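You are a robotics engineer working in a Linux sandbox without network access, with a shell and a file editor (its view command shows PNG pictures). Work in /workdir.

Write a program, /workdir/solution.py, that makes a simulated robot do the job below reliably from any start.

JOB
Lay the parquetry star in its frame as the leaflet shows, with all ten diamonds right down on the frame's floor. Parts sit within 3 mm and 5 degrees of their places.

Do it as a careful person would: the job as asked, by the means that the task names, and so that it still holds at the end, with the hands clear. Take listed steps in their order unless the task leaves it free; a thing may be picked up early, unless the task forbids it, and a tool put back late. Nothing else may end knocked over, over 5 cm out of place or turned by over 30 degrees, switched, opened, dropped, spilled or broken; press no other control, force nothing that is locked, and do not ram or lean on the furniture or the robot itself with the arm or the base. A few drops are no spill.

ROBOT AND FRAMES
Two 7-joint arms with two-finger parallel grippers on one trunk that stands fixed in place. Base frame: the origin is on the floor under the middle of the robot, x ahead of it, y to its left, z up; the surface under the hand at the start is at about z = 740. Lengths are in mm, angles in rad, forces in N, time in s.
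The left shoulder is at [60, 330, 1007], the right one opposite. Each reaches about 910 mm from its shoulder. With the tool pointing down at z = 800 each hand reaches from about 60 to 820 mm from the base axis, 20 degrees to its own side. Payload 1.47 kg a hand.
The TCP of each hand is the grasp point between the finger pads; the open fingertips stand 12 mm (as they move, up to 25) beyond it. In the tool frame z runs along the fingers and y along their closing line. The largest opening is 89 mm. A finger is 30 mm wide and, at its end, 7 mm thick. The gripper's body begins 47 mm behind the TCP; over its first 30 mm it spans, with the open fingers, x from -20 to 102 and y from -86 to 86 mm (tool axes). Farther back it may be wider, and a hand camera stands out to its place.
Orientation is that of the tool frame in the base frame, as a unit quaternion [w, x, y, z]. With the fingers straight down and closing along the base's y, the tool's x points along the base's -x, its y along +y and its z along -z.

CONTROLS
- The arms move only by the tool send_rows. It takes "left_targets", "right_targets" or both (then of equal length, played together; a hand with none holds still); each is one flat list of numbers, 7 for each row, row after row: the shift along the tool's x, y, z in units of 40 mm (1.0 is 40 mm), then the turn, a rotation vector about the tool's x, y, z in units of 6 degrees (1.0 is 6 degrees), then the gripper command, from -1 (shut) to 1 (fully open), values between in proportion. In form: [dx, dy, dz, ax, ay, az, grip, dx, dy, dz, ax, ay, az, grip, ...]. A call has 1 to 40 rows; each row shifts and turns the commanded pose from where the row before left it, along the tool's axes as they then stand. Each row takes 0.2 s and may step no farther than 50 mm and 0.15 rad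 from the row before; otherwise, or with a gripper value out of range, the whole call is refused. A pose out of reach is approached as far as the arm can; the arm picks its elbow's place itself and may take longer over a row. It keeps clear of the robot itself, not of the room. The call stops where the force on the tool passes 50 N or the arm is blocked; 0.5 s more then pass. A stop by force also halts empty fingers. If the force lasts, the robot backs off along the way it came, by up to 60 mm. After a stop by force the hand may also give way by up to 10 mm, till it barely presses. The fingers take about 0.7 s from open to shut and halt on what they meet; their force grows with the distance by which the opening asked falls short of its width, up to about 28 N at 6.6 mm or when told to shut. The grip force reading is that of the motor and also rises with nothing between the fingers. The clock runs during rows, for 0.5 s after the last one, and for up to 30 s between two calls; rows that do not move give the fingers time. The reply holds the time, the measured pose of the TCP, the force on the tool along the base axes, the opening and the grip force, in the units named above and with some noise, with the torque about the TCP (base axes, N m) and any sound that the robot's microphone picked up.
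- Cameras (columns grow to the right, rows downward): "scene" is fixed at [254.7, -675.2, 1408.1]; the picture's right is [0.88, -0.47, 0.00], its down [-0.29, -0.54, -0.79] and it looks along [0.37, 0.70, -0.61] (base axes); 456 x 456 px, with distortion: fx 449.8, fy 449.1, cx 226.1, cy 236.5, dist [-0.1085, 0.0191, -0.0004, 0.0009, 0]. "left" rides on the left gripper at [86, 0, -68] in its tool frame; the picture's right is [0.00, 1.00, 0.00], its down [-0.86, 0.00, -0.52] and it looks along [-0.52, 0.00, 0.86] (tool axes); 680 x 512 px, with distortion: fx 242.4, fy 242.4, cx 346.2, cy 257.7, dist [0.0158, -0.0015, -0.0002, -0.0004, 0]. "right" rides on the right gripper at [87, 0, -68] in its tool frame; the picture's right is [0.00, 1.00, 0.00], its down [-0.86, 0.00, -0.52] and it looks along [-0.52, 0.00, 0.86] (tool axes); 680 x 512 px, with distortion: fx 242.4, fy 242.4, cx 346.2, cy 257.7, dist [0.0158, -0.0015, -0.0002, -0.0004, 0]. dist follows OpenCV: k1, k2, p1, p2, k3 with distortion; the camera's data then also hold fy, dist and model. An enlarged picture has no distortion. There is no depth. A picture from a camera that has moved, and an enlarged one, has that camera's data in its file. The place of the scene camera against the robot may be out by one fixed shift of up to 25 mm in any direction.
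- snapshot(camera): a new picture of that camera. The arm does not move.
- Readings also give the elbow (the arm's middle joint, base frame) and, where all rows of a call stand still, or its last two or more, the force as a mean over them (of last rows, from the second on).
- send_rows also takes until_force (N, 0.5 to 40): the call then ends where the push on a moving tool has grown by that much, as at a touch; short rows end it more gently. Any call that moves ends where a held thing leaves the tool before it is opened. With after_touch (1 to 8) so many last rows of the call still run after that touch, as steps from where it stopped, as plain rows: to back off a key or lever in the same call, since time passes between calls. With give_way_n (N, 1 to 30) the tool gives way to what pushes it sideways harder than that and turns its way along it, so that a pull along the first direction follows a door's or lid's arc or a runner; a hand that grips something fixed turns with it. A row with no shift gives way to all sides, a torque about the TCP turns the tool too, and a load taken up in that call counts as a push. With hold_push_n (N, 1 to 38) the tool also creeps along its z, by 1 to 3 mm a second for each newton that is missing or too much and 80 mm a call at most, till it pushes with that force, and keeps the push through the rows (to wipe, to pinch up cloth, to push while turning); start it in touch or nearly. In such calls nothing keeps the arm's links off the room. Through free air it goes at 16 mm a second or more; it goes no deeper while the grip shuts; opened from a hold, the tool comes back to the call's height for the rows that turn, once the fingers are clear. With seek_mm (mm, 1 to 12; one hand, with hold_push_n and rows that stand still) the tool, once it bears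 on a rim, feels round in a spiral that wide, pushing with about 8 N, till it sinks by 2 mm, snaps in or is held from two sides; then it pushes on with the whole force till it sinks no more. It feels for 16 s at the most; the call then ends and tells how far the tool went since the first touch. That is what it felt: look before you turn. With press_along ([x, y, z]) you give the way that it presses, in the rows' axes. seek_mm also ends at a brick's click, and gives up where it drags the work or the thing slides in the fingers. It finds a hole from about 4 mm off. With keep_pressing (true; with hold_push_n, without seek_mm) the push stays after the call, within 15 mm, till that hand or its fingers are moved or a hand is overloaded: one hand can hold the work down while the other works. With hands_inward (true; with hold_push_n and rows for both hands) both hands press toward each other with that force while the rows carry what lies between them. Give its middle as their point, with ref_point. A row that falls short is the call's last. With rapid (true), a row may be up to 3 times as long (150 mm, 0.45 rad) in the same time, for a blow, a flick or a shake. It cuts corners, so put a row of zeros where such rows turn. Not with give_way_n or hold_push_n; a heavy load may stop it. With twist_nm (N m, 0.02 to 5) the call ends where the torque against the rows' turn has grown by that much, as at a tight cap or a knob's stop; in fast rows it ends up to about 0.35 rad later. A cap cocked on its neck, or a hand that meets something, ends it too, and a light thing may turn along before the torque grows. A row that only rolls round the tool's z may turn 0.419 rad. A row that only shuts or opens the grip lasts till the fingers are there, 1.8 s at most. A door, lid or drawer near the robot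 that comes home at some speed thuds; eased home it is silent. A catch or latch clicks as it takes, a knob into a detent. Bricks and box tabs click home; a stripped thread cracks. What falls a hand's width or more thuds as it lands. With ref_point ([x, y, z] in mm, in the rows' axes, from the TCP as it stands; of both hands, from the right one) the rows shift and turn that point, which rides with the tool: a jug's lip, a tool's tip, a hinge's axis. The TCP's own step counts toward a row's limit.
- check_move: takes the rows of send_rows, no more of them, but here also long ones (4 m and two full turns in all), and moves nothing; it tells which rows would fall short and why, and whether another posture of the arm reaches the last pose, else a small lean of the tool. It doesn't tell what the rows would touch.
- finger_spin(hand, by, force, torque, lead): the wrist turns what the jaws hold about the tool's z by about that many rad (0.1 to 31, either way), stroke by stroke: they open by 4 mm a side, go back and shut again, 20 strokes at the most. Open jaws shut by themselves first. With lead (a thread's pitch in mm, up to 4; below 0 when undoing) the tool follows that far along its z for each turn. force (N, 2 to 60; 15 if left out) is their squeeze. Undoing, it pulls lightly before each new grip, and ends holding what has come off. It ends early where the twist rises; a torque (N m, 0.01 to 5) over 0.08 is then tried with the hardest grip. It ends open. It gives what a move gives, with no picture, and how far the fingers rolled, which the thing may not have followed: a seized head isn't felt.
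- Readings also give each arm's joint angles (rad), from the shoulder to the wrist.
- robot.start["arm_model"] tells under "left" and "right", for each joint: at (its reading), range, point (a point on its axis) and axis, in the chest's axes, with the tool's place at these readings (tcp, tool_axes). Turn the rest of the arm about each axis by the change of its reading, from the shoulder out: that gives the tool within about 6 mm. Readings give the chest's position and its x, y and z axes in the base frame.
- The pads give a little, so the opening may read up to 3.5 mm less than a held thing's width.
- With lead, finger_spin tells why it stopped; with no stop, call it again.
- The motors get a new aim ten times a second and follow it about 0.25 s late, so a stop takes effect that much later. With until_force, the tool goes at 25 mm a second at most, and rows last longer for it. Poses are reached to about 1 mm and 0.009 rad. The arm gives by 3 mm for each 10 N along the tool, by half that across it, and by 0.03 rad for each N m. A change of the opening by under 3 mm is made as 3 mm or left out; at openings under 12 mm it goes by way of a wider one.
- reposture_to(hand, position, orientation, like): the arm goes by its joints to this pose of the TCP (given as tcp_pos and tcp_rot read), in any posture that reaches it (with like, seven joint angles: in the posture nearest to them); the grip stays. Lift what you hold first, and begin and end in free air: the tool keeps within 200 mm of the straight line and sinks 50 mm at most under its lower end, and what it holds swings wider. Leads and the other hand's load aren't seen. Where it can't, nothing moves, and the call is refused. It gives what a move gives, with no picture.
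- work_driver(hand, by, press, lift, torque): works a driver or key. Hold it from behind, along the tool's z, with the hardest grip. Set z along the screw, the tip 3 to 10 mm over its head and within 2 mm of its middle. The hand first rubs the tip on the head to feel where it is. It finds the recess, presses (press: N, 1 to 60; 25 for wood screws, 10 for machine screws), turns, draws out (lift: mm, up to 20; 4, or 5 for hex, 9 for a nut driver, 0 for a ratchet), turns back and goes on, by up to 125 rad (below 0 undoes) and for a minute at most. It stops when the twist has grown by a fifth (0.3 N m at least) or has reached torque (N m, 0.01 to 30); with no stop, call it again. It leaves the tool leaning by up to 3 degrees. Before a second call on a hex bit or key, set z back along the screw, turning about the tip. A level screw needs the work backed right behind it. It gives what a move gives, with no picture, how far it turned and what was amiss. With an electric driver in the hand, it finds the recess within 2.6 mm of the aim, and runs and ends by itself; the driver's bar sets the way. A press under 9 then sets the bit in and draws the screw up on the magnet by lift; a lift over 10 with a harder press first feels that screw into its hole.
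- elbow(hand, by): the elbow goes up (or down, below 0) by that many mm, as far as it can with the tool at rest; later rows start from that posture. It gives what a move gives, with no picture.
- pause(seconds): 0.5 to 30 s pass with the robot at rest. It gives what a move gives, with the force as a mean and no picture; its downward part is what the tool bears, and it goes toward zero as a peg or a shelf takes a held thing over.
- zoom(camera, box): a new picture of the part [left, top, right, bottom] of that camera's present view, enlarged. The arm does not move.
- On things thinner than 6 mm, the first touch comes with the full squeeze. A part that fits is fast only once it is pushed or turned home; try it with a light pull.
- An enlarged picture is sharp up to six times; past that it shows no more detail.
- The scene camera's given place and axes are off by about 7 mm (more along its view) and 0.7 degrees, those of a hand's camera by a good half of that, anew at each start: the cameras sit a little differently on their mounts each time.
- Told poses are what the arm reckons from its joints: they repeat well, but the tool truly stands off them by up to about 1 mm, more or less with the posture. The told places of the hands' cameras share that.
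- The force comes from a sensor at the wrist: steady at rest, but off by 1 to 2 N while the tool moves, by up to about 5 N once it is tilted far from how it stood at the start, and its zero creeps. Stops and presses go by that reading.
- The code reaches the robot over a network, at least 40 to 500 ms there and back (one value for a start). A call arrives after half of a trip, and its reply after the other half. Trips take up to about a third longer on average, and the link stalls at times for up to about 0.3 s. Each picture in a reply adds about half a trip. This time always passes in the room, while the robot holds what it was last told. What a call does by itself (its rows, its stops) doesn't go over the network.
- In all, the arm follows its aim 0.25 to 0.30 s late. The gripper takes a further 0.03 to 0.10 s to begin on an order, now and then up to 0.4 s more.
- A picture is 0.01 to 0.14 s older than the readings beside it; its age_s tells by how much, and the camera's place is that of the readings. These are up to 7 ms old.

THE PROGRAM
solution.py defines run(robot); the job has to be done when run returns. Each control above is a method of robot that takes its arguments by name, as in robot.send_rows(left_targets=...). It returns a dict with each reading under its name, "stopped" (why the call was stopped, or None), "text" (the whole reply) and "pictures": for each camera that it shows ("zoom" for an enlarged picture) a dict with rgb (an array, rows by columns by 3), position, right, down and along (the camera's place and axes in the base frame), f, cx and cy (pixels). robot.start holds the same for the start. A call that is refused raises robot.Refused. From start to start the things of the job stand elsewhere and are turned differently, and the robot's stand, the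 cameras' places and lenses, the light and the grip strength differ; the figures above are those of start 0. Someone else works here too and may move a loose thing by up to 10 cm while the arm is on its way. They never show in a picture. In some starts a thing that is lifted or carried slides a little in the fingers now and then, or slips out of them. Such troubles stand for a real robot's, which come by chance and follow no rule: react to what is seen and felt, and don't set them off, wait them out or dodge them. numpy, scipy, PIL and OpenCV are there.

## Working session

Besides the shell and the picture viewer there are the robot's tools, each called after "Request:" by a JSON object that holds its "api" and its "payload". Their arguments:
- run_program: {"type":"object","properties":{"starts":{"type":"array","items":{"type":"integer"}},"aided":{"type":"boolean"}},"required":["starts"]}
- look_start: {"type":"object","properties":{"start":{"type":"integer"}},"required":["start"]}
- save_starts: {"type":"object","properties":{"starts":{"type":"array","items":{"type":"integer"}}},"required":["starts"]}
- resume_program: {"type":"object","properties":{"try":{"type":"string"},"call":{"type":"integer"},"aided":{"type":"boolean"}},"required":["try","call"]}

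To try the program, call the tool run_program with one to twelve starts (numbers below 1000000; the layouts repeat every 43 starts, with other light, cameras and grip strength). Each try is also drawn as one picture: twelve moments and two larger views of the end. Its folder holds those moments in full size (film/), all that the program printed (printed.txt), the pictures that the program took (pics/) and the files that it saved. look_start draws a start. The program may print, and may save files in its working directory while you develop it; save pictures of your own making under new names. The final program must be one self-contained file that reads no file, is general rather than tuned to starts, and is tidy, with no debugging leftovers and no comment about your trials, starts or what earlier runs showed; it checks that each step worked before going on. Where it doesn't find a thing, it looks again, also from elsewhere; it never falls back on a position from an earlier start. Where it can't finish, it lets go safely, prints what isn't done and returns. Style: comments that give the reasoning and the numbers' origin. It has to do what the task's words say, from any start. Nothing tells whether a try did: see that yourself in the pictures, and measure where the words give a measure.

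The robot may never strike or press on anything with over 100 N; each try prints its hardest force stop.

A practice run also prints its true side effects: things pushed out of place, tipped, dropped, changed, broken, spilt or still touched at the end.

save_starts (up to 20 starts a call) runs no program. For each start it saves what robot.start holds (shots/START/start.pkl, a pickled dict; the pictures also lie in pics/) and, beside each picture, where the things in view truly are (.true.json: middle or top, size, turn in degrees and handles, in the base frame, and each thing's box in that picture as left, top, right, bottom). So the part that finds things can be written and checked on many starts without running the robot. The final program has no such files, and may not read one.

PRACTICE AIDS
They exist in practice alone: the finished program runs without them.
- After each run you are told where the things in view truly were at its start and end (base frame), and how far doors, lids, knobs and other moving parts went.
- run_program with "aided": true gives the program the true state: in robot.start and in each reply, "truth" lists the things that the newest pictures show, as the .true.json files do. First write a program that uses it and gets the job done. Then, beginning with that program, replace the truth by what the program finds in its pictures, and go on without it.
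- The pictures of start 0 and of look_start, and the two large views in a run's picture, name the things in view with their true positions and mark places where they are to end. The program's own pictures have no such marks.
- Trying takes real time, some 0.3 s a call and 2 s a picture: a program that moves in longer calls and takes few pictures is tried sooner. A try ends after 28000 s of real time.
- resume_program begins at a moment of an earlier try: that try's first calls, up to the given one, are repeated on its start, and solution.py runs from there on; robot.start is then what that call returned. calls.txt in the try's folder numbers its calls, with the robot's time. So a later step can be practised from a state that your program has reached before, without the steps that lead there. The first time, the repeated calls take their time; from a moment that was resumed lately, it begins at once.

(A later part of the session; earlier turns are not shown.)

```bash
cd /workdir && cat src/d_hand.py src/z_debug.py; cat /tmp/exp.py
```

```text
# ------------------------------------------------------------------------------------------------------- hands

WIDE = 88.8     # the fully open gap


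class Hand:
    """One arm with its camera.  Poses are q as in tool_pose, in axes that both hands share."""

    def __init__(self, robot, name):
        self.robot, self.name = robot, name
        self.side = 1 if name == 'left' else -1
        self.shoulder = np.array([60.0, 330.0 * self.side, 1007.0])
        self.offset = np.zeros(3)       # told places less shared ones
        self.mount = np.zeros(6)        # the camera's true pose against its told one
        self.calibrated = False
        self.opening = WIDE
        self.held = None                # a Piece with its pose in the tool's axes
        self.aim = np.zeros(6)
        self.read(robot.start)
        self.aim = self.q
        # Out of the other hand's way and above all that stands on the table.
        self.rest = np.array([340.0, 350.0 * self.side, 1010.0, 30.0 * self.side, 0, 0])

    def read(self, reply):
        w, x, y, z = reply[self.name + '_tcp_rot']
        self.T = pose(np.array(reply[self.name + '_tcp_pos']) - self.offset, Rotation.from_quat([x, y, z, w]).as_matrix())
        self.q = tool_angles(self.T, self.aim[3])
        self.gap = reply[self.name + '_finger_gap']
        self.force = np.array(reply[self.name + '_force'])

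    def shift_axes(self, step):
        self.offset = self.offset + step
        self.aim, self.q = (np.r_[q[:3] - step, q[3:]] for q in (self.aim, self.q))
        self.T = tool_pose(self.q)

    def steps(self, path, step, turn_step=8.0):
        """The poses of single rows along path, after the present aim.  The angles run evenly, so the wrist turns
        the way meant."""
        poses = [self.aim]
        for end in path:
            way = end - poses[-1]
            count = int(np.ceil(max(norm(way[:3]) / step, norm(way[3:]) / turn_step, 1)))
            poses.extend(np.linspace(poses[-1], end, count + 1)[1:])
        return poses

    def rows(self, poses):
        changes = [inv(tool_pose(a)) @ tool_pose(b) for a, b in zip(poses, poses[1:])]
        grip = 2 * self.opening / WIDE - 1
        return {self.name + '_targets': [float(v) for T in changes for v in (*T[:3, 3] / 40, *turn_of(T[:3, :3]) / 6, grip)]}

    def send(self, path, step, **options):
        """Plays the path; gives why it was stopped, or None."""
        poses = self.steps(path, step)
        for first in range(0, len(poses) - 1, 40):
            part = poses[first:first + 41]
            reply = self.robot.send_rows(**self.rows(part), **options)
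            self.aim = part[-1]
            self.read(reply)
            if reply['stopped'] or 'hold_push_n' in options:
                self.aim = self.q
            if self.held and self.gap < self.held.kind.width - 6:
                self.held = None
                raise Trouble('the diamond slipped out of the fingers')
            if reply['stopped']:
                return reply['stopped']
        return None

    def move(self, *path, step=45.0):
        """A move through free air, with a still row at its end for the arm to catch up."""
        path = [np.asarray(q, float) for q in path]
        end = path[-1]
        stopped = self.send(path + [end], step)
        if not stopped and norm(self.q[:3] - end[:3]) > 2:
            stopped = self.send([end] * 3, step)
        if not stopped and norm(self.q[:3] - end[:3]) > 2.5:
            # Where a row fell short, the later ones went on from there; the rest of the way is made up.
            trace('OFF', self.q - end)
            self.aim = self.q
            stopped = self.send([end] * 3, min(step, 15.0))
        if stopped or norm(self.q[:3] - end[:3]) > 5 or norm(self.q[3:] - end[3:]) > 3:
            self.aim = self.q
            raise Trouble('the %s arm did not get where it was sent (%s)' % (self.name, stopped or 'out of reach'))

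    def reaches(self, *path):
        """Asks the robot itself whether it can follow the path."""
        return 'fall short' not in self.robot.check_move(**self.rows(self.steps(path, 300.0, 60.0)))['text']

    def settle(self, q):
        """Moves to q as exactly as the arm can.  Its aim is rounded to about 1 mm and half a degree, while its
        readings are good to 0.1 mm, so what is left is tried off in a few small steps."""
        self.move(q, step=3.0)
        for _ in range(4):
            left = q - self.q
            if norm(left[:2]) < 0.4 and abs(left[3]) < 0.3:
                break
            self.move(q + np.clip(self.aim - q + 0.8 * left * [1, 1, 0, 1, 0, 0], -1.3, 1.3))

    def stretch(self, q):
        """What the arm has left of its reach at q.  From the arm model: the wrist lies 247 mm behind the TCP and
        76 mm off the tool's axis, and upper arm and forearm span 648 mm."""
        z = tool_pose(q)[:3, 2]
        way = q[:3] - 247 * z - self.shoulder
        return 648 - np.hypot(way @ z, norm(way - (way @ z) * z) - 76)

    def wrist(self, q):
        """How far the tool is turned from the direction of the arm, towards the other hand."""
        return self.side * (q[3] - bearing(q[:2] - self.shoulder[:2]))

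    def angles_for(self, T):
        """q for the tool pose T, or None where the arm is too short or the wrist would pass its stop, which is
        near a turn of 0."""
        q = tool_angles(T, bearing(T[:2, 3] - self.shoulder[:2]) + 130 * self.side)
        return q if self.stretch(q) > 5 and 12 < self.wrist(q) < 240 else None

    def at_height(self, z):
        return np.r_[self.aim[:2], z, self.aim[3:]]

    def grip(self, opening):
        self.opening = opening
        self.send([self.aim], 1.0)

    def feel(self, z, force=3.0, step=1.5):
        """Sinks towards the height z; tells whether a touch ended that.  3 N is just over the sensor's error."""
        return self.send([self.at_height(z)], step, until_force=force) is not None

    def rub(self, path, step):
        """Follows the path while pushing down with 5 N.  The fingertips grip wood better than wood or the table do,
        so a diamond under them comes along."""
        self.send(path, step, hold_push_n=5.0, press_along=[float(v) for v in -self.T[2, :3]])

    def go_home(self):
        """Goes to rest in the posture with the elbow up and the wrist near one end of its turn (that of the start's
        readings), from which rows can turn the tool towards the other hand by most of a full turn."""
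        x, y, z, w = Rotation.from_matrix(tool_pose(self.rest)[:3, :3]).as_quat()
        like = [0.0, -0.3, 0.0, 2.1, 0.0, 1.3, -2.5]
        reply = self.robot.reposture_to(hand=self.name, position=[float(v) for v in self.rest[:3] + self.offset],
                                        orientation=[float(v) for v in (w, x, y, z)], like=like)
        self.aim = self.rest
        self.read(reply)
        self.aim = self.q

    def look(self, points=None, part=None):
        """A picture: the whole view, the given part of it, or the part that holds the given points."""
        blocks = [(prism, self.T, 1.0) for prism in gripper_parts(self.gap)]
        if points is not None:
            # The camera's place and lens as the task gives them; the margin covers how they vary.
            p = apply(inv(self.T @ pose([86.5, 0, -68], np.c_[[0, 1, 0], [-0.855, 0, -0.519], [-0.519, 0, 0.855]])), points)
            u = p[:, :2] / np.maximum(p[:, 2:], 1) * 242.4 + [346, 258]
            part = np.r_[np.clip(u.min(0) - 15, 0, [600, 452]), np.clip(u.max(0) + 15, [80, 60], [680, 512])]
        if part is None:
            picture = self.robot.snapshot(camera=self.name)['pictures'][self.name]
        else:
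            picture = self.robot.zoom(camera=self.name, box=[int(v) for v in part])['pictures']['zoom']
        return View(picture, self.offset, self.mount, blocks)



# ---- practice only
import pickle as _pk, sys as _sys, traceback as _tb, time as _time
LOG = []; NOTE = {}; TR = []
INJECT = 0.6
def _f(v):
    if isinstance(v, (float, np.floating)): return '%.2f' % v
    if isinstance(v, np.ndarray): return '[' + ' '.join('%.1f' % x for x in v.ravel()) + ']'
    if isinstance(v, (list, tuple)): return '(' + ' '.join(_f(x) for x in v) + ')'
    return str(v)
def trace(*a): TR.append('c%d p%d ' % (NOTE.get('calls', 0), len(LOG) - 1) + ' '.join(_f(v) for v in a))
_look = Hand.look
_vinit = View.__init__
def _vi(self, picture, *a):
    _vinit(self, picture, *a); self._pic = picture
View.__init__ = _vi
def _lk(self, *a, **k):
    v = _look(self, *a, **k); p = dict(v._pic)
    p['rgb'] = cv2.imencode('.png', np.asarray(p['rgb']))[1]
    f = _sys._getframe(1); tag = f.f_code.co_name
    if tag == 'look_down': tag = _sys._getframe(2).f_code.co_name.replace('look_at_star', 'inspect')
    j = NOTE.get('job')
    LOG.append(dict(h=self.name, tag=tag, pic=p, offset=self.offset.copy(), mount=self.mount.copy(), T=self.T.copy(), q=self.q.copy(), gap=self.gap,
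                    frame=j.frame, laid={n: p.T for n, p in j.laid.items()}, loose=[(k.name, T) for k, T in j.loose],
                    held=self.held and (self.held.kind.name, self.held.T), truth=NOTE.get('truth')))
    return v
Hand.look = _lk
class _Spy:
    def __init__(s, r): s._r = r; s.start = r.start; s.Refused = r.Refused
    def __getattr__(s, n):
        def call(**k):
            NOTE['calls'] = NOTE.get('calls', 0) + 1
            r = getattr(s._r, n)(**k)
            if r.get('truth'): NOTE['truth'] = r['truth']
            NOTE['text'] = r['text']
            if r.get('stopped') and ('until_force' not in k or 'left the' in r['stopped']): trace('STOPPED', r['stopped'])
            if n == 'check_move' and 'fall short' in r['text']: trace('SHORT', r['text'][:200])
            if n == 'send_rows' and ('short' in r['text'] or 'reach' in r['text']): trace('TEXT', r['text'][:300].replace('\n', ' '))
            return r
        return call
_print = print
def print(*a):
    trace('PRINT', *a); _print(*a)
_lay = Job.lay
def _lay_inject(self, number, q):
    """Rehearses the recovery: opens the fingers at a random spot over the frame."""
    rng, hand = NOTE['rng'], self.hand
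    if number not in NOTE['done'] and rng.random() < INJECT:
        NOTE['done'].add(number)
        mode = rng.choice(['near', 'near', 'low', 'far', 'far'])
        off, yaw, z = {'near': (rng.normal(0, 2, 2), rng.normal(0, 1.5), HOVER), 'low': (-3 * (self.frame[:3, :3] @ self.way_in(number))[:2] + rng.normal(0, .5, 2), 0, rng.uniform(22, 28)),
                       'far': (heading(rng.uniform(90, 270)) * rng.uniform(5, 70), rng.normal(0, 15), HOVER)}[mode]
        p = q + np.r_[off, z, yaw, 0, 0]
        if hand.angles_for(tool_pose(p)) is not None:
            self.travel(np.r_[p[:2], max(hand.aim[2], q[2] + HOVER), p[3:]], step=25.0); hand.move(p)
            trace('INJECT', number, mode, off, yaw, z)
            held, hand.held = hand.held, None
            hand.grip(held.kind.width + 6); hand.move(raised(hand.aim, 25)); hand.held = held; hand.grip(0.0)
    NOTE['done'].add(number)
    return _lay(self, number, q)
Job.lay = _lay_inject
_run = run
def run(robot):
    t0 = _time.process_time()
    NOTE.update(rng=np.random.default_rng(int(np.asarray(robot.start['pictures']['scene']['rgb']).sum())), done=set())
    try:
        _run(_Spy(robot))
    except Exception:
        print(_tb.format_exc())
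    j = NOTE.pop('job'); NOTE.update(frame=j.frame, free=j.free, bare=j.bare)
    trace('cpu', _time.process_time() - t0)
    open('trace.txt', 'w').write('\n'.join(TR) + '\n')
    _pk.dump((LOG, NOTE), open('log.pkl', 'wb'))

def run(robot):
    job = Job(robot); NOTE.update(job=job, rng=np.random.default_rng(0), done=set(range(10)))
    job.prepare(); job.advance()
    np.set_printoptions(precision=1, suppress=True)
    cur = job.laid[0]
    def seen(T):
        v = job.look_at_star(25)
        return fit_pose([v], T, BROAD.edges, [5, 5, .2, .1, .1, 8], (6, 3, 1.2, .6), occluders(job.frame, [])).x
    plan = [('hold', 5, 5, -10, 5, 0, 0), ('hold', 5, 5, 3, 0, 0, 0), ('hold', 3, 3, -3, 0, 0, 0), ('hold', 3, 3, 0, 3, 0, 0), ('hold', 3, 2, 0, -3, 0, 0),
            ('fix', 3, 1.0, 3, 0, 0, 0), ('fix', 3, 1.5, -3, 0, 0, 0), ('fix', 3, 1.0, 0, 3, 0, 0), ('hold', 3, 3, 0, 0, 8, 0), ('hold', 3, 6, 0, 0, -8, 0),
            ('hold', 3, 4, 0, 0, 8, 25), ('hold', 3, 4, 0, -3, -8, 25)]
    for mode, touch, push, dx, dy, tw, gap in plan:
        cost, hand, q = job.presses(cur, Relief(job.frame, []))[0]
        job.use(hand); hand.opening = gap
        job.travel(raised(q, 45)); hand.move(raised(q, 12), step=10.0)
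        hand.feel(q[2] - 5, touch); a = hand.q.copy(); f0 = hand.force.copy()
        goal = hand.aim + [dx, dy, 0, tw, 0, 0]
        if mode == 'hold': hand.send([goal] * 3, 1.0, hold_push_n=float(push))
        else: hand.send([raised(hand.aim, -push)] * 2 + [raised(goal, -push)] * 3, 1.0)
        b = hand.q.copy(); f1 = hand.force.copy()
        hand.send([raised(hand.aim, 12)] * 3, 6.0); off = hand.q - hand.aim
        hand.aim = hand.q; hand.move(raised(hand.aim, 35))
        T = seen(cur.T)
        print(mode, touch, push, gap, 'asked', (dx, dy, tw), 'f0', f0, 'f1', f1, 'hand', (b - a)[:4], 'off', off[:3], 'piece', way_between(cur.T, T)[[0, 1, 3]])
        cur = Piece(BROAD, T); job.laid[0] = cur
```

```bash
cd /workdir && sed -n 1,360p src/e_job.py
```

```text
# --------------------------------------------------------------------------------------------------------- job

HIGH = TABLE + 215      # the hands start above this level, clear of all that stands on the table
HOVER = 32.0            # height over its place at which a diamond is measured: 12 mm over its neighbours

# How far the fingertips reach down a diamond's sides.  The laid ones stand 10 mm over the rim: with 9 mm the fingers
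# stay above the rim, and with 6.5 mm a diamond is 3 mm inside the rim before they come down to its neighbours' tops.
LAY_DEPTHS = (9.0, 6.5)
FETCH_DEPTHS = (14.0, 9.0, 6.0, 4.0)

Grip = namedtuple('Grip', 'cost hand piece grasp q opening')


def grasp_pose(kind, angle, lean, depth):
    """The tool's pose on a diamond.  At angle (plus or minus its half angle) the pads lie flat on two sides."""
    R = tool_pose([0, 0, 0, angle, lean, 0])[:3, :3]
    return pose((THICK / 2 - depth) * UP - tip_length(kind.width) * R[:, 2], R)


def raised(q, by):
    return np.r_[q[:2], q[2] + by, q[3:]]


def way_between(A, B):
    """The shift and turn, as a change of q, that take a diamond from A to B; it looks the same after half a turn."""
    return np.r_[(B - A)[:2, 3], 0, wrap(bearing(B[:, 0]) - bearing(A[:, 0]), 180), 0, 0]


class Job:
    def __init__(self, robot):
        self.hands = [Hand(robot, 'left'), Hand(robot, 'right')]
        self.hand = self.hands[0]       # the one at work; the other rests
        self.frame = None
        self.laid = {}                  # for the number of each filled place, its diamond as last seen
        self.loose = []                 # the other diamonds, where last seen
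        self.last_seen = None           # where a missing diamond is looked for first
        self.grid = self.bare = self.free = self.room = None    # maps of the table
        # What went on since the star last grew, so that what failed is not simply repeated.
        self.setbacks, self.tried, self.coaxed = 0, [], Counter()

    def place(self, number):
        return Piece(PLACES[number].kind, self.frame @ PLACES[number].T)

    def known(self, without=None):
        return [piece for piece in list(self.laid.values()) + self.loose if piece is not without]

    def relief(self, without=None):
        return Relief(self.frame, self.known(without))

    def forget(self, piece):
        self.loose = [p for p in self.loose if p is not piece]
        self.laid = {number: p for number, p in self.laid.items() if p is not piece}
        self.last_seen = piece.T[:2, 3]

    def missing(self, *kinds):
        return sum(max(5 - sum(piece.kind is kind for piece in self.known()), 0) for kind in kinds)

    def is_near(self, piece, number, distance, angle):
        way = way_between(piece.T, self.place(number).T)
        return piece.kind is PLACES[number].kind and norm(way[:2]) < distance and abs(way[3]) < angle

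    # ---- getting about

    def use(self, hand):
        if hand is not self.hand:
            self.park()
            self.hand = hand

    def park(self):
        hand = self.hand
        rise = hand.at_height(max(hand.aim[2], hand.rest[2]))
        while hand.stretch(rise) < 5 and rise[2] > HIGH:
            rise[2] -= 10
        hand.move(rise, hand.rest)

    def can_follow(self, hand, *path):
        self.use(hand)
        return hand.reaches(*path)

    def elbow_room(self, q, gap):
        """How far the gripper at q is from the furniture, that is from all that was not seen to be free table."""
        points = apply(tool_pose(q), gripper_points(gap))
        return self.room[self.grid.index(points[points[:, 2] < HIGH])].min(initial=100.0)

    def fits(self, q, gap, relief):
        """Whether the gripper at q keeps 2 mm from the known things, and clear of the furniture."""
        points = apply(tool_pose(q), gripper_points(gap))
        around = points[:, None] + [[2, 2, 0], [2, -2, 0], [-2, 2, 0], [-2, -2, 0]]
        return (relief.under(around) < around[..., 2] - 1).all() and self.elbow_room(q, gap) > 2

    def travel(self, q, step=45.0):
        """Takes the working hand to q by the simplest way that clears the furniture; else it goes over the top."""
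        hand, start = self.hand, self.hand.aim
        level, top = max(start[2], q[2]), max(start[2], q[2], hand.rest[2])
        via = self.frame[:2, 3] - [60, 0]
        ways = [[q], [np.r_[start[:2], level, start[3:]], np.r_[q[:2], level, q[3:]], q],
                [np.r_[via, level, start[3:]], np.r_[via, level, q[3:]], np.r_[q[:2], level, q[3:]], q]]
        gap = max(hand.gap, hand.opening)
        for way in ways if self.room is not None else []:
            poses = np.concatenate([np.linspace(a, b, 20)[1:] for a, b in zip([start] + way, way)])
            least = min(8.0, self.elbow_room(start, gap), self.elbow_room(q, gap))
            if all(self.elbow_room(p, gap) >= max(least - 2, 1) and hand.wrist(p) > 5 for p in poses):
                trace('way', len(way), min(hand.stretch(p) for p in poses), min(hand.wrist(p) for p in poses))
                return hand.move(*way, step=step)
        top = max(min(top, 1000.0), level)
        trace('way', 'top')
        hand.move(np.r_[start[:2], top, start[3:]], np.r_[q[:2], top, q[3:]], q, step=step)

    # ---- getting to know the scene

    def find_frame(self):
        for x, y in ((450, 100), (550, 300), (330, 60)):
            for hand in self.hands:
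                self.use(hand)
                hand.opening = WIDE
                hand.move(hand.at_height(1060), [x, y * hand.side, 1060, 10 * hand.side, 0, 0])
                # The upper part of the view holds no dark fingers, which would make the camera wash out the rest.
                for part in ([120, 0, 560, 330], None):
                    frame = spot_frame(hand.look(part=part))
                    if frame is not None:
                        return frame
        raise Trouble('the frame was not found')

    def calibrate(self, hand):
        """Finds the hand's true height by a touch on the frame's floor, and its camera's true mounting from three
        views of the frame.  The first hand's idea of the frame's place becomes that of both."""
        self.use(hand)
        middle = self.frame[:2, 3]
        near = middle + 40 * heading(bearing(hand.shoulder[:2] - middle))
        tip, hand.opening = tip_length(0), 0.0
        hand.move([*near, hand.aim[2], 30 * hand.side, 0, 0], [*near, RIM + 30 + tip, 30 * hand.side, 0, 0])
        hand.feel(FLOOR + 6 + tip, 5.0, 5.0)
        if not hand.feel(FLOOR - 10 + tip):
            raise Trouble('no floor was felt in the frame')
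        hand.shift_axes([0, 0, hand.q[2] - tip - FLOOR])
        hand.move(hand.at_height(RIM + 70))
        hand.opening = WIDE
        views = []
        for yaw, z, back in ((140, 900, 0), (80, 845, 10), (20, 930, 70)):
            yaw = (yaw + 7 * self.setbacks) * hand.side
            hand.move([*(near - back * heading(yaw)), z, yaw, 0, 0])
            views.append(hand.look(apply(self.frame, FRAME.corners * 1.05)))

        def model(x):
            frame = nudge(self.frame, [x[6], x[7], 0, 0, 0, x[8]])
            return [(nudge(view.told, x[:6]), frame) for view in views]

        # The spreads are the task's errors of a hand camera, and those of the frame's first sighting.
        fit = fit_edges(views, model, frame_edges, [4, 4, 7, 0.4, 0.4, 0.4, 15, 15, 2], (12, 8, 4, 2, 1, 0.5, 0.4))
        trace('cal', fit.x, fit.share)
        if fit.share < 0.7:
            raise Trouble('the %s camera could not be calibrated' % hand.name)
        frame = model(fit.x)[0][1]
        if any(other.calibrated for other in self.hands):
            hand.shift_axes(frame[:3, 3] - self.frame[:3, 3])
        else:
            self.frame, self.grid = frame, Relief(frame, []).grid
            self.bare = np.abs(apply(inv(frame), self.grid.points(RIM))[..., :2]).max(2) < MAT_HALF + 4
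            self.free = self.bare.copy()
        hand.mount, hand.calibrated = fit.x[:6], True

    def frame_in(self, view, pieces):
        """The frame as this very picture shows it, which takes out the errors of the arm's present posture; they
        are about 1 mm.  Three sides are enough to fix it.  None if it is not there."""
        fit = fit_pose([view], self.frame, frame_edges, [1.5, 1.5, 0.7, 0.15, 0.15, 0.7], (2.2, 1, 0.5, 0.4),
                       [(kind, T, 1.5) for kind, T in pieces])
        trace('frame', (inv(self.frame) @ fit.x)[:3, 3], bearing(fit.x[:, 0]), fit.share, fit.sides)
        return flat(*fit.x[:2, 3], RIM, bearing(fit.x[:, 0])) if fit.share > 0.6 and fit.sides >= 3 else None

    def look_down(self, middle, half, z, yaw=15.0):
        """A picture of the table within half of middle, by the nearer hand, from the height z."""
        if abs(middle[1]) > 130:
            self.use(self.hands[int(middle[1] < 0)])
        hand = self.hand
        # The fingers hide what lies more than 40 degrees ahead of the camera, which is 86 mm behind the TCP.
        q = np.r_[middle, z, 0, 0, 0]
        q[3] = bearing(middle - hand.shoulder[:2]) + yaw * hand.side
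        q[:2] -= (0.3 * (z - TABLE) - 45) * heading(q[3])
        while hand.stretch(q) < 15:
            q[:2] += 10 * heading(bearing(hand.shoulder[:2] - q[:2]))
        hand.opening = WIDE
        self.travel(q)
        return hand.look([[*(middle + np.multiply(half, [a, b])), TABLE] for a in (-1, 1) for b in (-1, 1)])

    def pick_out(self, search, seeds, turns):
        """Brings the loose diamonds up to date with what a search sees over the seeds."""
        self.loose = [p for p in self.loose if norm(seeds - p.T[:2, 3], axis=1).min(initial=np.inf) > 5
                      or not search.views[0].shows(apply(p.T, p.kind.corners)).all()
                      or search.confirm(p.kind, p.T, self.known(p))[0]]
        for kind in (BROAD, SLIM):
            if self.missing(kind):
                self.loose += search.find(kind, self.known(), seeds, turns)[:self.missing(kind)]
        trace('loose', [(p.kind.name, np.round(p.T[:3, 3]), round(tilt_of(p.T))) for p in self.loose])

    def take_in(self, view, turns=LYING):
        """Brings the diamonds round the frame and the map of the free table up to date with a picture."""
        search, cells = Search([view], self.frame), self.grid.points(TABLE)
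        self.bare |= bare_table(view, search.clues[0].tones, self.grid)
        # A diamond is an island in the bare table, or is on the mat; the furniture's clutter is not searched.
        ground = cv2.morphologyEx(self.bare.astype(np.uint8), cv2.MORPH_CLOSE, disc(25)) > 0
        seeds = Grid(view.eye, (420, 420), 3.5).xy.reshape(-1, 2)
        self.pick_out(search, seeds[ground[self.grid.index(seeds)] & (norm(seeds - self.frame[:2, 3], axis=1) > 115)], turns)
        self.free |= self.bare
        for kind, T in self.loose:
            # The table under and just behind a diamond, with the sharp part of its shadow, is no furniture.
            near = np.abs(self.grid.xy - T[:2, 3]).max(2) < 90
            self.free[near] |= kind.hides(apply(inv(T), view.eye), apply(inv(T), cells[near]), 5.0)
        furniture = cv2.morphologyEx((~self.free).astype(np.uint8), cv2.MORPH_OPEN, disc(6))
        self.room = ndimage.distance_transform_edt(furniture == 0) * self.grid.cell

    def survey_side(self, side, shift=0.0):
        self.use(self.hands[side < 0])
        middle = self.frame[:2, 3] + [-40, side * (230 + shift)]
        self.take_in(self.look_down(middle, (260, 230), 1060, 15 + shift / 4), FALLEN if shift else LYING)

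    def prepare(self):
        """Does what is still left of getting to know the scene."""
        if not any(hand.calibrated for hand in self.hands):
            for hand in self.hands:
                hand.go_home()
            self.frame = self.find_frame()
        for hand in sorted(self.hands, key=lambda hand: hand is not self.hand):
            if not hand.calibrated:
                self.calibrate(hand)
                self.survey_side(hand.side)

    def seek(self):
        """Looks for missing diamonds: where one was last seen, over the frame, on both sides, then from elsewhere."""
        middle, yaw = self.frame[:2, 3], 15 + 35 * (self.setbacks % 3)
        looks = [lambda: self.take_in(self.look_down(self.last_seen, (170, 170), 960, yaw), FALLEN),
                 lambda: self.inspect(25), lambda: self.survey_side(1), lambda: self.survey_side(-1),
                 lambda: self.take_in(self.look_down(middle - [230, 0], (200, 280), 1060), FALLEN),
                 lambda: self.survey_side(1, 120), lambda: self.survey_side(-1, 120), lambda: self.inspect(50)]
        for look in looks[self.last_seen is None:]:
            if not self.missing(BROAD, SLIM):
                break
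            look()

    def look_at_star(self, yaw):
        """A picture of the frame, with its camera put where the frame shows it to be."""
        view = self.look_down(self.frame[:2, 3], (135, 135), 915, yaw)
        frame = self.frame_in(view, self.known())
        if frame is None:
            moved = spot_frame(self.look_down(self.frame[:2, 3], (250, 250), 1000))
            self.frame = self.frame if moved is None else moved
            raise Trouble('the frame is not where it was')
        view.T = self.frame @ inv(frame) @ view.T
        return view

    def inspect(self, turned=0.0):
        """Looks at the star, from another side after each setback.  A place counts as filled only while its diamond
        is seen to lie in it.  Where something is amiss, a second view tells heights and tilts."""
        yaw = 25 + (turned + 25 * self.setbacks) % 75
        views = [self.look_at_star(yaw)]
        if not self.missing(BROAD, SLIM) and not self.check_laid(Search(views, self.frame)):
            return
        search = Search(views + [self.look_at_star(yaw + 110)], self.frame)
        seeds = Grid(self.frame[:2, 3], (130, 130), 3.0).xy.reshape(-1, 2)
        # A fallen diamond is found first, as it may hide laid ones.
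        self.pick_out(search, seeds, FALLEN)
        for piece in self.check_laid(search):
            self.forget(piece)
            self.pick_out(search, seeds, FALLEN)

    def check_laid(self, search):
        """Notes where the laid diamonds lie now, and gives those that are not in their places."""
        gone = []
        for number, piece in list(self.laid.items()):
            kind, T = self.place(number)
            others = occluders(self.frame, self.known(piece))
            if any(view.shows(apply(T, face_points(kind, 2, THICK / 2)), others).mean() < 0.6 for view in search.views):
                continue
            fit = fit_pose(search.views, T, kind.edges, [3, 3, 0.2, 0.1, 0.1, 4], (2.5, 1.2, 0.6), others)
            colour = search.coloured(kind, fit.x, others)
            trace('inspect', number, (inv(T) @ fit.x)[:2, 3], way_between(T, fit.x)[3], fit.share, colour)
            if fit.share > 0.7 and colour > 0.5:
                self.laid[number] = Piece(kind, fit.x)
            else:
                gone.append(piece)
        return gone

    # ---- planning

    def failures(self, q):
        return sum(norm(q[:2] - other[:2]) < 15 and norm(q[3:] - other[3:]) < 15 for other in self.tried)

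    def grips(self, piece, leans, depths, relief):
        """The ways to take a piece.  Deep grips, upright tools, room for the fingers and an arm well within its reach
        are best."""
        kind, found = piece.kind, []
        top = apply(piece.T, face_points(kind, 4, THICK / 2))
        if (relief.under(top) > top[:, 2] + 3).any():
            return found
        angles = np.array([1, -1, 1, -1]) * kind.half_angle + [0, 0, 180, 180]
        for hand, angle, lean, depth in product(self.hands, angles, leans, depths):
            grasp = grasp_pose(kind, angle, lean, depth - min(abs(lean), 8) / 8)
            q = hand.angles_for(piece.T @ grasp)
            if q is None or hand.stretch(raised(q, 80)) < 3 or self.failures(q) > 1:
                continue
            for extra, cost in ((16, 0), (8, 10)):
                if self.fits(q, kind.width + extra, relief):
                    cost += (norm(q[4:]) + 100 / depth - 100 / depths[0] + 3 * (hand is not self.hand)
                             + max(20 - hand.stretch(q), 0) / 4 + max(15 - self.elbow_room(q, kind.width + extra), 0) / 2
                             + 8 * self.failures(q))
                    found.append(Grip(cost, hand, piece, grasp, q, kind.width + extra))
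                    break
        return sorted(found, key=lambda grip: grip.cost)

    def release_height(self, kind, T, grasp, relief):
        """How far over its pose T a diamond has to be let go for the opening fingers to clear its neighbours."""
        tips = np.concatenate([gripper_points(kind.width + extra)[:28] for extra in (2, 10)])
        tips = apply(T @ grasp, np.c_[tips[:, :2], np.full(len(tips), tip_length(kind.width))])
        return max((relief.under(tips) + 0.7 - tips[:, 2]).max(), 0.0)

    def lay_plans(self, piece, number, relief):
        """The ways to bring a piece to its place in one grip, as (cost, grip, q at the place)."""
        plans = []
        for grip, half_turn in product(self.grips(piece, (0, 4, -4, 8, -8), LAY_DEPTHS, relief), (0, 180)):
            T = nudge(self.place(number).T, [0, 0, 0, 0, 0, half_turn])
            q = grip.hand.angles_for(T @ grip.grasp)
            if q is not None and self.elbow_room(q, piece.kind.width + 10) > 2:
                height = self.release_height(piece.kind, T, grip.grasp, relief)
                if height < RIM - FLOOR - 1.2:
                    plans.append((grip.cost + max(25 - grip.hand.stretch(q), 0) / 3 + abs(grip.hand.wrist(q) - 100) / 60
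                                  + abs(q[3] - grip.q[3]) / 60 + height / 2, grip, q))
        return plans

    def parking_place(self, kind, grasp, number):
        """A pose on the free table at which the working hand can set a diamond down; if possible, one from which
        it can then go to the place of that number in one grip."""
        hand, relief = self.hand, self.relief()
        taken = ndimage.distance_transform_edt(relief.height <= TABLE) * self.grid.cell
        spots = Grid(self.frame[:2, 3], (280, 280), 35.0).xy.reshape(-1, 2)
        spots = spots[(taken[self.grid.index(spots)] > 62) & (self.room[self.grid.index(spots)] > 60)]
        found = []
        for spot in sorted(spots, key=lambda spot: norm(spot - self.frame[:2, 3] + [190, 0])):
            for yaw in sorted(range(0, 360, 30), key=lambda yaw: abs(wrap(yaw + bearing(-grasp[:2, 0]) - hand.aim[3]))):
                T = flat(*spot, TABLE + THICK / 2, yaw)
                q = hand.angles_for(T @ grasp)
                if q is None or not self.fits(q, kind.width + 16, relief):
                    continue
                if number is None or any(plan[0] < 20 for plan in self.lay_plans(Piece(kind, T), number, relief)):
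                    return T, q
                found.append((T, q))
            if len(found) > 30:
                break
        if not found:
            raise Trouble('there is no room to set a diamond down')
        return found[0]

    def presses(self, piece, relief):
        """The ways to set the shut fingertips on the middle of a piece's top, as (cost, hand, q), best first.  They
        measure 30 by 14 mm, so along a slim diamond they touch nothing else."""
        found = []
        for hand, angle, lean in product(self.hands, range(0, 360, 30), (0, 10, -10, 20, -20)):
            R = tool_pose([0, 0, 0, bearing(piece.T[:, 0]) + angle, lean, 0])[:3, :3]
            # A leaning fingertip bears on one edge, 15 mm from its middle; that edge goes to the middle.
            q = hand.angles_for(pose(apply(piece.T, [0, 0, THICK / 2]) - R @ [-15 * np.sign(lean), 0, tip_length(0)], R))
            if q is not None and self.fits(raised(q, 3), 0, relief):
```

```bash
cd /workdir && sed -n 361,700p src/e_job.py
```

```text
                found.append((abs(lean) + max(12 - self.elbow_room(q, 0), 0) + 15 * (piece.kind is SLIM and angle % 180 > 0)
                              + (abs(q[3] - hand.aim[3]) / 60 if hand is self.hand else 12), hand, q))
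        return sorted(found, key=lambda press: press[0])

    def slide_plans(self, piece, relief):
        """Ways to slide a hemmed-in diamond under a fingertip to where it can be gripped, shortest first."""
        foot = apply(piece.T, face_points(piece.kind, 1, -THICK / 2))
        presses = self.presses(piece, relief)
        for length in (25, 45, 65):
            plans = []
            for way in range(0, 360, 30):
                step = np.r_[length * heading(way), 0]
                swept = foot + np.linspace(0.25, 1.25, 9)[:, None, None] * step
                if (relief.under(swept) > swept[..., 2] + 2).any() or self.room[self.grid.index(swept[3:])].min() < 1:
                    continue
                grips = self.grips(Piece(piece.kind, pose(step) @ piece.T), (0, 10, -10), (9.0,), relief)
                for cost, hand, q in presses if grips else []:
                    end = q + np.r_[step, 0, 0, 0]
                    if (hand.angles_for(tool_pose(end)) is not None and self.fits(raised(end, 3), 0, relief)
                            and not self.failures(q)):
                        plans.append((cost + grips[0].cost, hand, q, end))
                        break
            yield from sorted(plans, key=lambda plan: plan[0])

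    # ---- handling

    def look_again(self, piece, q):
        """Looks at a piece from just over q, as somebody may have moved it.  Gives it as it lies now."""
        self.tried.append(q)
        self.travel(raised(q, 75))
        view = self.hand.look(apply(piece.T, piece.kind.corners * [1.5, 2, 1]))
        self.forget(piece)
        merit, seen = Search([view], self.frame).confirm(piece.kind, piece.T, self.known(), 0.3 + 0.1 * tilt_of(piece.T),
                                                         (8, 4, 2, 1, 0.5))
        if not merit:
            raise Trouble('a %s diamond is not where it was seen' % piece.kind.name)
        if tilt_of(seen.T) > 2:
            return seen
        # Lying flat, it rests on a level known by touch, which is surer than its size in the picture.
        levels = self.relief().under(apply(seen.T, face_points(piece.kind, 3, 0))) + THICK / 2
        level = min(levels, key=lambda level: abs(level - seen.T[2, 3]))
        return Piece(piece.kind, flat(*seen.T[:2, 3], level if abs(level - seen.T[2, 3]) < 2.5 else seen.T[2, 3],
                                      bearing(seen.T[:, 0])))

    def pick(self, grip):
        hand = grip.hand
        self.use(hand)
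        hand.opening = grip.opening
        kind, T = self.look_again(grip.piece, grip.q)
        q = tool_angles(T @ grip.grasp, hand.aim[3])
        # The fingertips stop 8 mm over its top, and go the rest of the way under a force limit.
        depth = THICK / 2 - apply(grip.grasp, [0, 0, tip_length(kind.width)])[2]
        hand.move(q + np.r_[(depth + 8) * T[:3, 2], 0, 0, 0])
        if hand.send([q, q], 2.0, until_force=4.0):
            raise Trouble('the fingers met something on their way down')
        if abs(hand.q[2] - q[2]) > 0.6:
            hand.move(raised(q, q[2] - hand.q[2]))
        hand.grip(0.0)
        trace('gripped', hand.gap, hand.q - q, depth)
        if abs(hand.gap - kind.width) > 2.5:
            hand.grip(grip.opening)
            raise Trouble('the fingers did not close on the sides of the diamond')
        # The pads have centred and squared it; along and across their faces it is where it lay.
        lying = inv(hand.T) @ T
        hand.held = Piece(kind, pose([lying[0, 3], 0, lying[2, 3]], inv(grip.grasp)[:3, :3]))
        hand.move(raised(hand.aim, max(self.relief().height.max() + 12 - apply(T, kind.corners)[:, 2].min(), 12)), step=12.0)

    def set_down(self, number=None):
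        """Puts the held diamond on the free table."""
        hand, (kind, in_hand) = self.hand, self.hand.held
        T, q = self.parking_place(kind, inv(in_hand), number)
        self.travel(np.r_[q[:2], max(hand.aim[2], q[2] + 40), q[3:]], step=25.0)
        if not hand.feel(q[2] + 8, 4.0, 4.0):
            hand.feel(q[2] - 6)
        trace('set_down', hand.q - q)
        if hand.q[2] > q[2] + 15:
            self.room[norm(self.grid.xy - T[:2, 3], axis=2) < 70] = 10
            raise Trouble('something lies where the diamond was to be set down')
        T[:2, 3] = (hand.T @ in_hand)[:2, 3]
        self.let_go(kind.width + 14)
        self.loose.append(Piece(kind, T))

    def let_go(self, opening):
        self.hand.held = None
        self.hand.grip(opening)
        self.hand.move(raised(self.hand.aim, 12), raised(self.hand.aim, 45), step=12.0)

    def measure_held(self, view):
        """Measures how the diamond sits in the fingers; tells whether it is still fit to be laid."""
        hand, (kind, in_hand) = self.hand, self.hand.held
        # Where the pads cover the top's chamfer, its edge would seem to lie farther in.
        end = tip_length(hand.gap)
        depth = end - in_hand[2, 3] + THICK / 2
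        pads = [(box(-16, 16, *sorted((s * (hand.gap / 2 - 3), s * (hand.gap / 2 + 3))), end - depth - 3, end), hand.T, 0.0)
                for s in (1, -1)]
        camera, tip = view.T, pose([0, 0, end - depth / 2])

        def moved(x):
            return nudge(tip, x) @ inv(tip) @ in_hand

        def fitted(start, spread):
            fit = fit_edges([view], lambda x: [(camera, hand.T @ moved(start + x))], kind.edges, spread,
                            (4, 2, 1, 0.5, 0.4), pads)
            trace('held', start + fit.x, fit.share, fit.sides)
            return fit._replace(x=start + fit.x)

        # One picture tells a slide between the pads only to about 0.7 mm and 2 degrees.  So the diamond is taken to
        # sit as it was gripped, or to have sunk straight down, unless the picture clearly says otherwise.
        free = fitted(np.zeros(6), [4, 2, 4, 0.5, 8, 1])
        if free.share > 0.75 and abs(free.x[4]) < 3.5:
            sunk = abs(free.x[2]) > 1.5
            firm = fitted(free.x * [sunk, 0, sunk, 0, 0, 0], [3, 2, 1.5 if sunk else 0.4, 0.2, 0.3, 1])
            if firm.share > 0.75:
                hand.held = Piece(kind, moved(firm.x))
                return depth - firm.x[2] > 2
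        if free.share > 0.75:
            hand.held = Piece(kind, moved(free.x))
        return False

    def way_in(self, number):
        """The direction, in the frame's axes, in which the diamond of this place bears on its laid neighbours."""
        kind, T = PLACES[number]
        normals = kind.normals[:4] @ T[:3, :3].T
        beside = apply(T, (kind.corners[:4] + np.roll(kind.corners[:4], -1, 0)) * [0.5, 0.5, 0]) + 3 * normals
        way = sum((normals[PLACES[n].kind.outside_by(apply(inv(PLACES[n].T), beside)) < 0].sum(0) for n in self.laid),
                  np.zeros(3))
        return way / max(norm(way), 1e-6)

    def lay(self, number, q):
        """Lowers the held diamond into its place and lets go."""
        hand, kind = self.hand, self.hand.held.kind
        way = self.way_in(number)
        across = np.cross(UP, way) if way.any() else PLACES[number].T[:3, 1]
        self.travel(raised(q, max(HOVER, hand.aim[2] - q[2])), step=25.0)
        for shift in ((0.3, 0), (1.0, 0), (0.5, 0.9), (0.5, -0.9), (-0.4, 0)):
            view = hand.look(part=[166, 125, 526, 396])
            if not self.measure_held(view):
                raise Trouble('the diamond has slid in the fingers')
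            carried = Piece(kind, hand.T @ hand.held.T)
            frame = self.frame_in(view, self.known() + [carried])
            if frame is None:
                raise Trouble('the frame is not where it was')
            T = frame @ PLACES[number].T
            if T[:3, 0] @ carried.T[:3, 0] < 0:
                T = nudge(T, [0, 0, 0, 0, 0, 180])
            q = tool_angles(T @ inv(hand.held.T), hand.aim[3])
            height = self.release_height(kind, T, inv(hand.held.T), self.relief())

            def over(inward, sideways, up):
                return q + np.r_[frame[:3, :3] @ (inward * way + sideways * across) + up * UP, 0, 0, 0]

            # It comes down 3 mm away from its neighbours to just over the rim, and then moves up to them: that
            # squares them up, and its sharp foot cannot catch on their tops.
            hand.move(over(-3, 0, THICK + 4), step=10.0)
            if not hand.feel(q[2] + RIM - FLOOR + 3, 3.0, 2.0):
                hand.settle(over(*shift, RIM - FLOOR + 3))
                trace('settled', hand.q - over(*shift, RIM - FLOOR + 3), hand.force)
                touched = hand.feel(q[2] + (height or -1.0), 2.5, 0.8)
                trace('down', number, touched, hand.q - q, height, hand.force)
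                if hand.q[2] - q[2] < max(height + 1.2, 3.0) or not touched:
                    return self.let_go(kind.width + 8)
            trace('caught', hand.q - q)
            hand.move(over(-1, 0, HOVER), step=12.0)
        raise Trouble('the diamond does not go into its place')

    def press(self, piece, number):
        """Brings a diamond that lies in or nearly in its place home with the shut fingers, and checks by the height
        of their touch that it is down."""
        self.forget(piece)
        place = self.place(number)
        for cost, hand, q in self.presses(piece, self.relief())[:6]:
            if self.can_follow(hand, raised(q, 45), q):
                break
        else:
            raise Trouble('no fingertip gets at the %s diamond in the frame' % piece.kind.name)
        level = q[2] + TOPS - apply(piece.T, [0, 0, THICK / 2])[2]
        way = way_between(piece.T, place.T)
        hand.opening = 0.0
        self.travel(raised(q, 45), step=25.0)
        hand.move(raised(q, 16), step=10.0)
        for radius in (1.5, 3.0, None):
            touched = hand.feel(level - 5, 5.0)
            left = hand.q[2] - level
            trace('press', number, touched, way[[0, 1, 3]], left)
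            if not touched or radius is None or (left < 1.5 and not way.any()):
                break
            # One that is caught on an edge is also worked round a little, till it drops in.
            goal = hand.aim + way
            circle = [goal + np.r_[radius * heading(a), 0, 1.5 * radius * np.sin(np.radians(2 * a)), 0, 0]
                      for a in range(0, 360, 30) if left >= 1.5]
            hand.rub([goal] + circle + [goal] * 2, 1.5)
            way = np.zeros(6)
            hand.move(raised(hand.aim, 6))
        hand.move(raised(hand.aim, 45), step=15.0)
        if not touched or abs(left) > 1.5:
            raise Trouble('the %s diamond is not down on the floor of the frame' % piece.kind.name)
        self.laid[number] = place
        self.inspect()

    def coax(self, piece, number):
        trace('coax', number, piece.T[:3, 3], tilt_of(piece.T), way_between(piece.T, self.place(number).T)[[0, 1, 3]])
        self.coaxed[number] += 1
        self.press(piece, number)

    def slide(self, piece, hand, q, end):
        """Draws a diamond over the table under the shut fingers."""
        self.use(hand)
        hand.opening = WIDE / 2
        moved = np.r_[self.look_again(piece, q).T[:2, 3] - piece.T[:2, 3], 0, 0, 0, 0]
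        hand.opening = 0.0
        hand.move(raised(q + moved, 40), raised(q + moved, 12), step=12.0)
        if hand.feel(q[2] - 4):
            hand.rub([np.r_[(end + moved)[:2], hand.aim[2:]]], 4.0)
        hand.move(raised(hand.aim, 45), step=15.0)
        self.last_seen = hand.q[:2]

    # ---- choosing what to do

    def try_to_lay(self, pieces, number):
        plans = [plan for piece in pieces if piece.kind is PLACES[number].kind and tilt_of(piece.T) < 2
                 for plan in self.lay_plans(piece, number, self.relief(piece))]
        for cost, grip, q in sorted(plans, key=lambda plan: plan[0])[:8]:
            if self.can_follow(grip.hand, raised(grip.q, 75), grip.q, raised(q, HOVER), q):
                trace('lay', number, grip.hand.name, cost, grip.q, q)
                self.pick(grip)
                self.lay(number, q)
                self.press(self.place(number), number)
                return True
        return False

    def try_to_fetch(self, pieces, number):
        """Brings one of the pieces to a handier spot on the table, with the tool leaning if need be."""
        grips = [grip for piece in pieces
                 for grip in self.grips(piece, (0, 6, -6, 12, -12, 18, -18, 24, -24), FETCH_DEPTHS, self.relief(piece))]
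        for grip in sorted(grips, key=lambda grip: grip.cost)[:12]:
            if self.can_follow(grip.hand, raised(grip.q, 75), grip.q):
                trace('fetch', number, grip.hand.name, grip.cost, grip.q, tilt_of(grip.piece.T))
                self.pick(grip)
                self.set_down(number if grip.piece.kind is PLACES[number].kind else None)
                return True
        return False

    def try_to_slide(self, pieces):
        for piece in pieces:
            for cost, hand, q, end in self.slide_plans(piece, self.relief(piece)):
                if self.can_follow(hand, raised(q, 75), q, end):
                    trace('slide', hand.name, cost, q, end)
                    self.slide(piece, hand, q, end)
                    return True
        return False

    def try_to_coax(self, pieces, numbers, distance, angle, attempts):
        for piece, number in product(pieces, numbers):
            if self.is_near(piece, number, distance, angle) and self.coaxed[number] < attempts:
                self.coax(piece, number)
                return True
        return False

    def advance(self):
        """Does the next thing towards the finished star; tells whether there was any."""
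        strays = [p for p in self.loose
                  if FRAME.outside_by(apply(inv(self.frame), apply(p.T, face_points(p.kind, 3, 0))) * [1, 1, 0]).min() < 1e-6]
        # Laid diamonds are kept within 60 % of the 3 mm and 5 degrees allowed; the rest covers the measuring.
        for number, piece in self.laid.items():
            if not strays and not self.is_near(piece, number, 1.8, 3.0) and self.coaxed[number] < 3:
                self.coax(piece, number)
                return True
        empty = [number for number in range(10) if number not in self.laid]
        if not empty:
            return False
        number, kind = empty[0], PLACES[empty[0]].kind
        pieces = strays or [piece for piece in self.loose if piece.kind is kind]
        if (self.try_to_coax([p for p in strays if tilt_of(p.T) < 15], [number], 8, 12, 2)
                or (len(strays) < 2 and self.try_to_lay(pieces, number))
                or self.try_to_fetch(pieces, number)
                or self.try_to_coax(strays, empty, 20, 30, 4)
                or self.try_to_slide(pieces)):
            return True
        for piece in pieces:
            self.forget(piece)
        self.tried = []
        raise Trouble('no %s diamond can be taken' % kind.name)

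    def recover(self):
        """Gets the working hand up and empty from whatever went wrong, and looks at the star if it was near."""
        hand = self.hand
        if hand.q[2] < TOPS + 120:
            self.last_seen = hand.q[:2]
        if hand.q[2] < TOPS + 50:
            hand.move(hand.at_height(TOPS + 55), step=12.0)
        if hand.held:
            self.set_down()
        if self.room is not None and self.last_seen is not None and norm(self.last_seen - self.frame[:2, 3]) < 150:
            self.inspect()

    def work(self, refused):
        """Goes on until the star is done, or has not grown through 15 setbacks."""
        upset, most = False, 0
        for _ in range(150):
            try:
                if upset:
                    self.recover()
                upset = False
                self.prepare()
                self.seek()
                if not self.advance():
                    return
            except (Trouble, refused) as trouble:
                print('Trying again:', trouble)
                upset, self.setbacks = True, self.setbacks + 1
                if self.setbacks >= 15:
                    return
            if len(self.laid) > most:
                most, self.setbacks, self.tried, self.coaxed = len(self.laid), 0, [], Counter()

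    def leave(self, refused):
        """Puts down what is still held, takes the hands away, and says how the job stands."""
        for _ in range(3):
            try:
                if self.hand.held:
                    self.set_down()
                self.park()
                break
            except (Trouble, refused) as trouble:
                print('While leaving:', trouble)
        undone = [number + 1 for number in range(10) if number not in self.laid or not self.is_near(self.laid[number], number, 3, 5)]
        print('Not done: no diamond lies true in places %s.' % undone if undone else 'The star is laid.')


def run(robot):
    job = Job(robot)
    NOTE['job'] = job
    job.work(robot.Refused)
    job.leave(robot.Refused)
```

Request:
{"api": "run_program", "payload": {"starts": [8]}}

```text
start 8: the program ran to its end; ended at 282 s after 158 calls; force stops 0; side effects: none; picture: runs/016_start8/film.png
truly, at the start (base frame, mm): broad diamond middle [491.0, 132.0, 750.0], turned -82.0 degrees; broad diamond middle [461.0, 226.0, 750.0], turned -71.0 degrees; broad diamond middle [617.0, 161.0, 750.0], turned -85.0 degrees; broad diamond middle [718.0, 140.0, 750.0], turned -96.0 degrees; broad diamond middle [642.0, 286.0, 750.0], turned -99.0 degrees; slim diamond middle [511.0, -240.0, 750.0], turned -87.0 degrees; slim diamond middle [452.0, -340.0, 750.0], turned -108.0 degrees; slim diamond middle [625.0, -278.0, 750.0], turned -86.0 degrees; slim diamond middle [679.0, -220.0, 750.0], turned -99.0 degrees; slim diamond middle [682.0, -384.0, 750.0], turned -85.0 degrees; brass finial middle [488.0, 490.0, 895.0], turned -180.0 degrees; ten-sided frame middle [585.0, -50.0, 752.0], turned -90.0 degrees; top rail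 middle [600.0, 490.0, 868.0], turned 180.0 degrees; spindle middle [534.0, 490.0, 816.0], turned -180.0 degrees; spindle middle [578.0, 490.0, 816.0], turned 180.0 degrees
truly, at the end (base frame, mm): broad diamond middle [610.0, -67.0, 761.0], turned -127.0 degrees; broad diamond middle [461.0, 226.0, 750.0], turned -71.0 degrees; broad diamond middle [617.0, 161.0, 750.0], turned -85.0 degrees; broad diamond middle [718.0, 140.0, 750.0], turned -96.0 degrees; broad diamond middle [642.0, 286.0, 750.0], turned -99.0 degrees; slim diamond middle [511.0, -240.0, 750.0], turned -87.0 degrees; slim diamond middle [452.0, -340.0, 750.0], turned -108.0 degrees; slim diamond middle [625.0, -278.0, 750.0], turned -86.0 degrees; slim diamond middle [679.0, -220.0, 750.0], turned -99.0 degrees; slim diamond middle [682.0, -384.0, 750.0], turned -85.0 degrees; ten-sided frame middle [585.0, -50.0, 752.0], turned -90.0 degrees; brass finial middle [488.0, 490.0, 895.0], turned -180.0 degrees; spindle middle [534.0, 490.0, 816.0], turned -180.0 degrees; top rail middle [600.0, 490.0, 868.0], turned 180.0 degrees; spindle middle [578.0, 490.0, 816.0], turned 180.0 degrees; parquetry leaflet middle [889.0, 110.0, 873.0], turned -90.0 degrees
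hold 5 5 0 asked (-10, 5, 0) f0 [0.4 0.  0.7] f1 [ 2.1 -1.   5.1] hand [-8.5  3.8  0.2 -0.1] off [-2.5  1.1 -4.2] piece [-0.   3.8  0.1]
hold 5 5 0 asked (3, 0, 0) f0 [ 0.4 -0.1  0.4] f1 [-1.8 -0.1  5.1] hand [1.9 0.7 0.1 0.1] off [ 1.2 -0.9 -3.1] piece [ 2.6  0.9 -0.1]
hold 3 3 0 asked (-3, 0, 0) f0 [ 0.3 -0.2  0.6] f1 [ 1.6 -0.6  2.8] hand [-1.8  0.1  0.1 -0.1] off [-1.2  0.  -1.7] piece [-2.1  0.2 -0. ]
hold 3 3 0 asked (0, 3, 0) f0 [0.5 0.1 0.5] f1 [ 0.2 -1.4  3.5] hand [0.6 1.7 0.1 0. ] off [-0.9  1.1 -2.1] piece [0.6 2.  0.1]
hold 3 2 0 asked (0, -3, 0) f0 [ 0.2 -0.1  0.6] f1 [-0.3  1.2  2.6] hand [ 0.2 -2.3  0.   0. ] off [-0.4 -0.9 -0.8] piece [-0.2 -2.5 -0.1]
fix 3 1.0 0 asked (3, 0, 0) f0 [0.5 0.  0.7] f1 [-0.1  0.6  2.6] hand [2.6 0.2 0.  0. ] off [-0.6 -0.5 -0.1] piece [ 2.5 -0.4 -0. ]
fix 3 1.5 0 asked (-3, 0, 0) f0 [0.6 0.2 0.4] f1 [1.5 0.4 2.7] hand [-2.3 -0.1  0.2  0. ] off [ 0.5 -0.3  0.1] piece [-3.1 -0.2 -0.2]
fix 3 1.0 0 asked (0, 3, 0) f0 [0.2 0.1 0.6] f1 [ 1.1 -0.8  2.6] hand [0.3 2.6 0.  0. ] off [ 0.2  0.  -0.6] piece [0.2 2.8 0.1]
hold 3 3 0 asked (0, 0, 8) f0 [0.3 0.  0.5] f1 [-0.1 -0.8  3.1] hand [ 0.3  0.4 -0.1  8.1] off [-0.1 -0.3 -2. ] piece [0.1 0.1 0.7]
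hold 3 6 0 asked (0, 0, -8) f0 [0.3 0.1 0.5] f1 [-1.4 -1.4  6.4] hand [ 0.9  1.3 -0.2 -8. ] off [-1.  -0.9 -4.7] piece [ 0.7  0.4 -0.4]
hold 3 4 25 asked (0, 0, 8) f0 [0.2 0.  0.8] f1 [-1.4  0.5  4.6] hand [-0.3  1.1 -0.1  8. ] off [ 0.3 -1.5 -3.3] piece [ 0.2 -0.3  0.2]
hold 3 4 25 asked (0, -3, -8) f0 [0.2 0.  0.6] f1 [1.6 0.  3.3] hand [ 0.6 -2.3  0.1 -7.8] off [-0.9  0.  -2.5] piece [-0.7 -0.8 -1. ]
```

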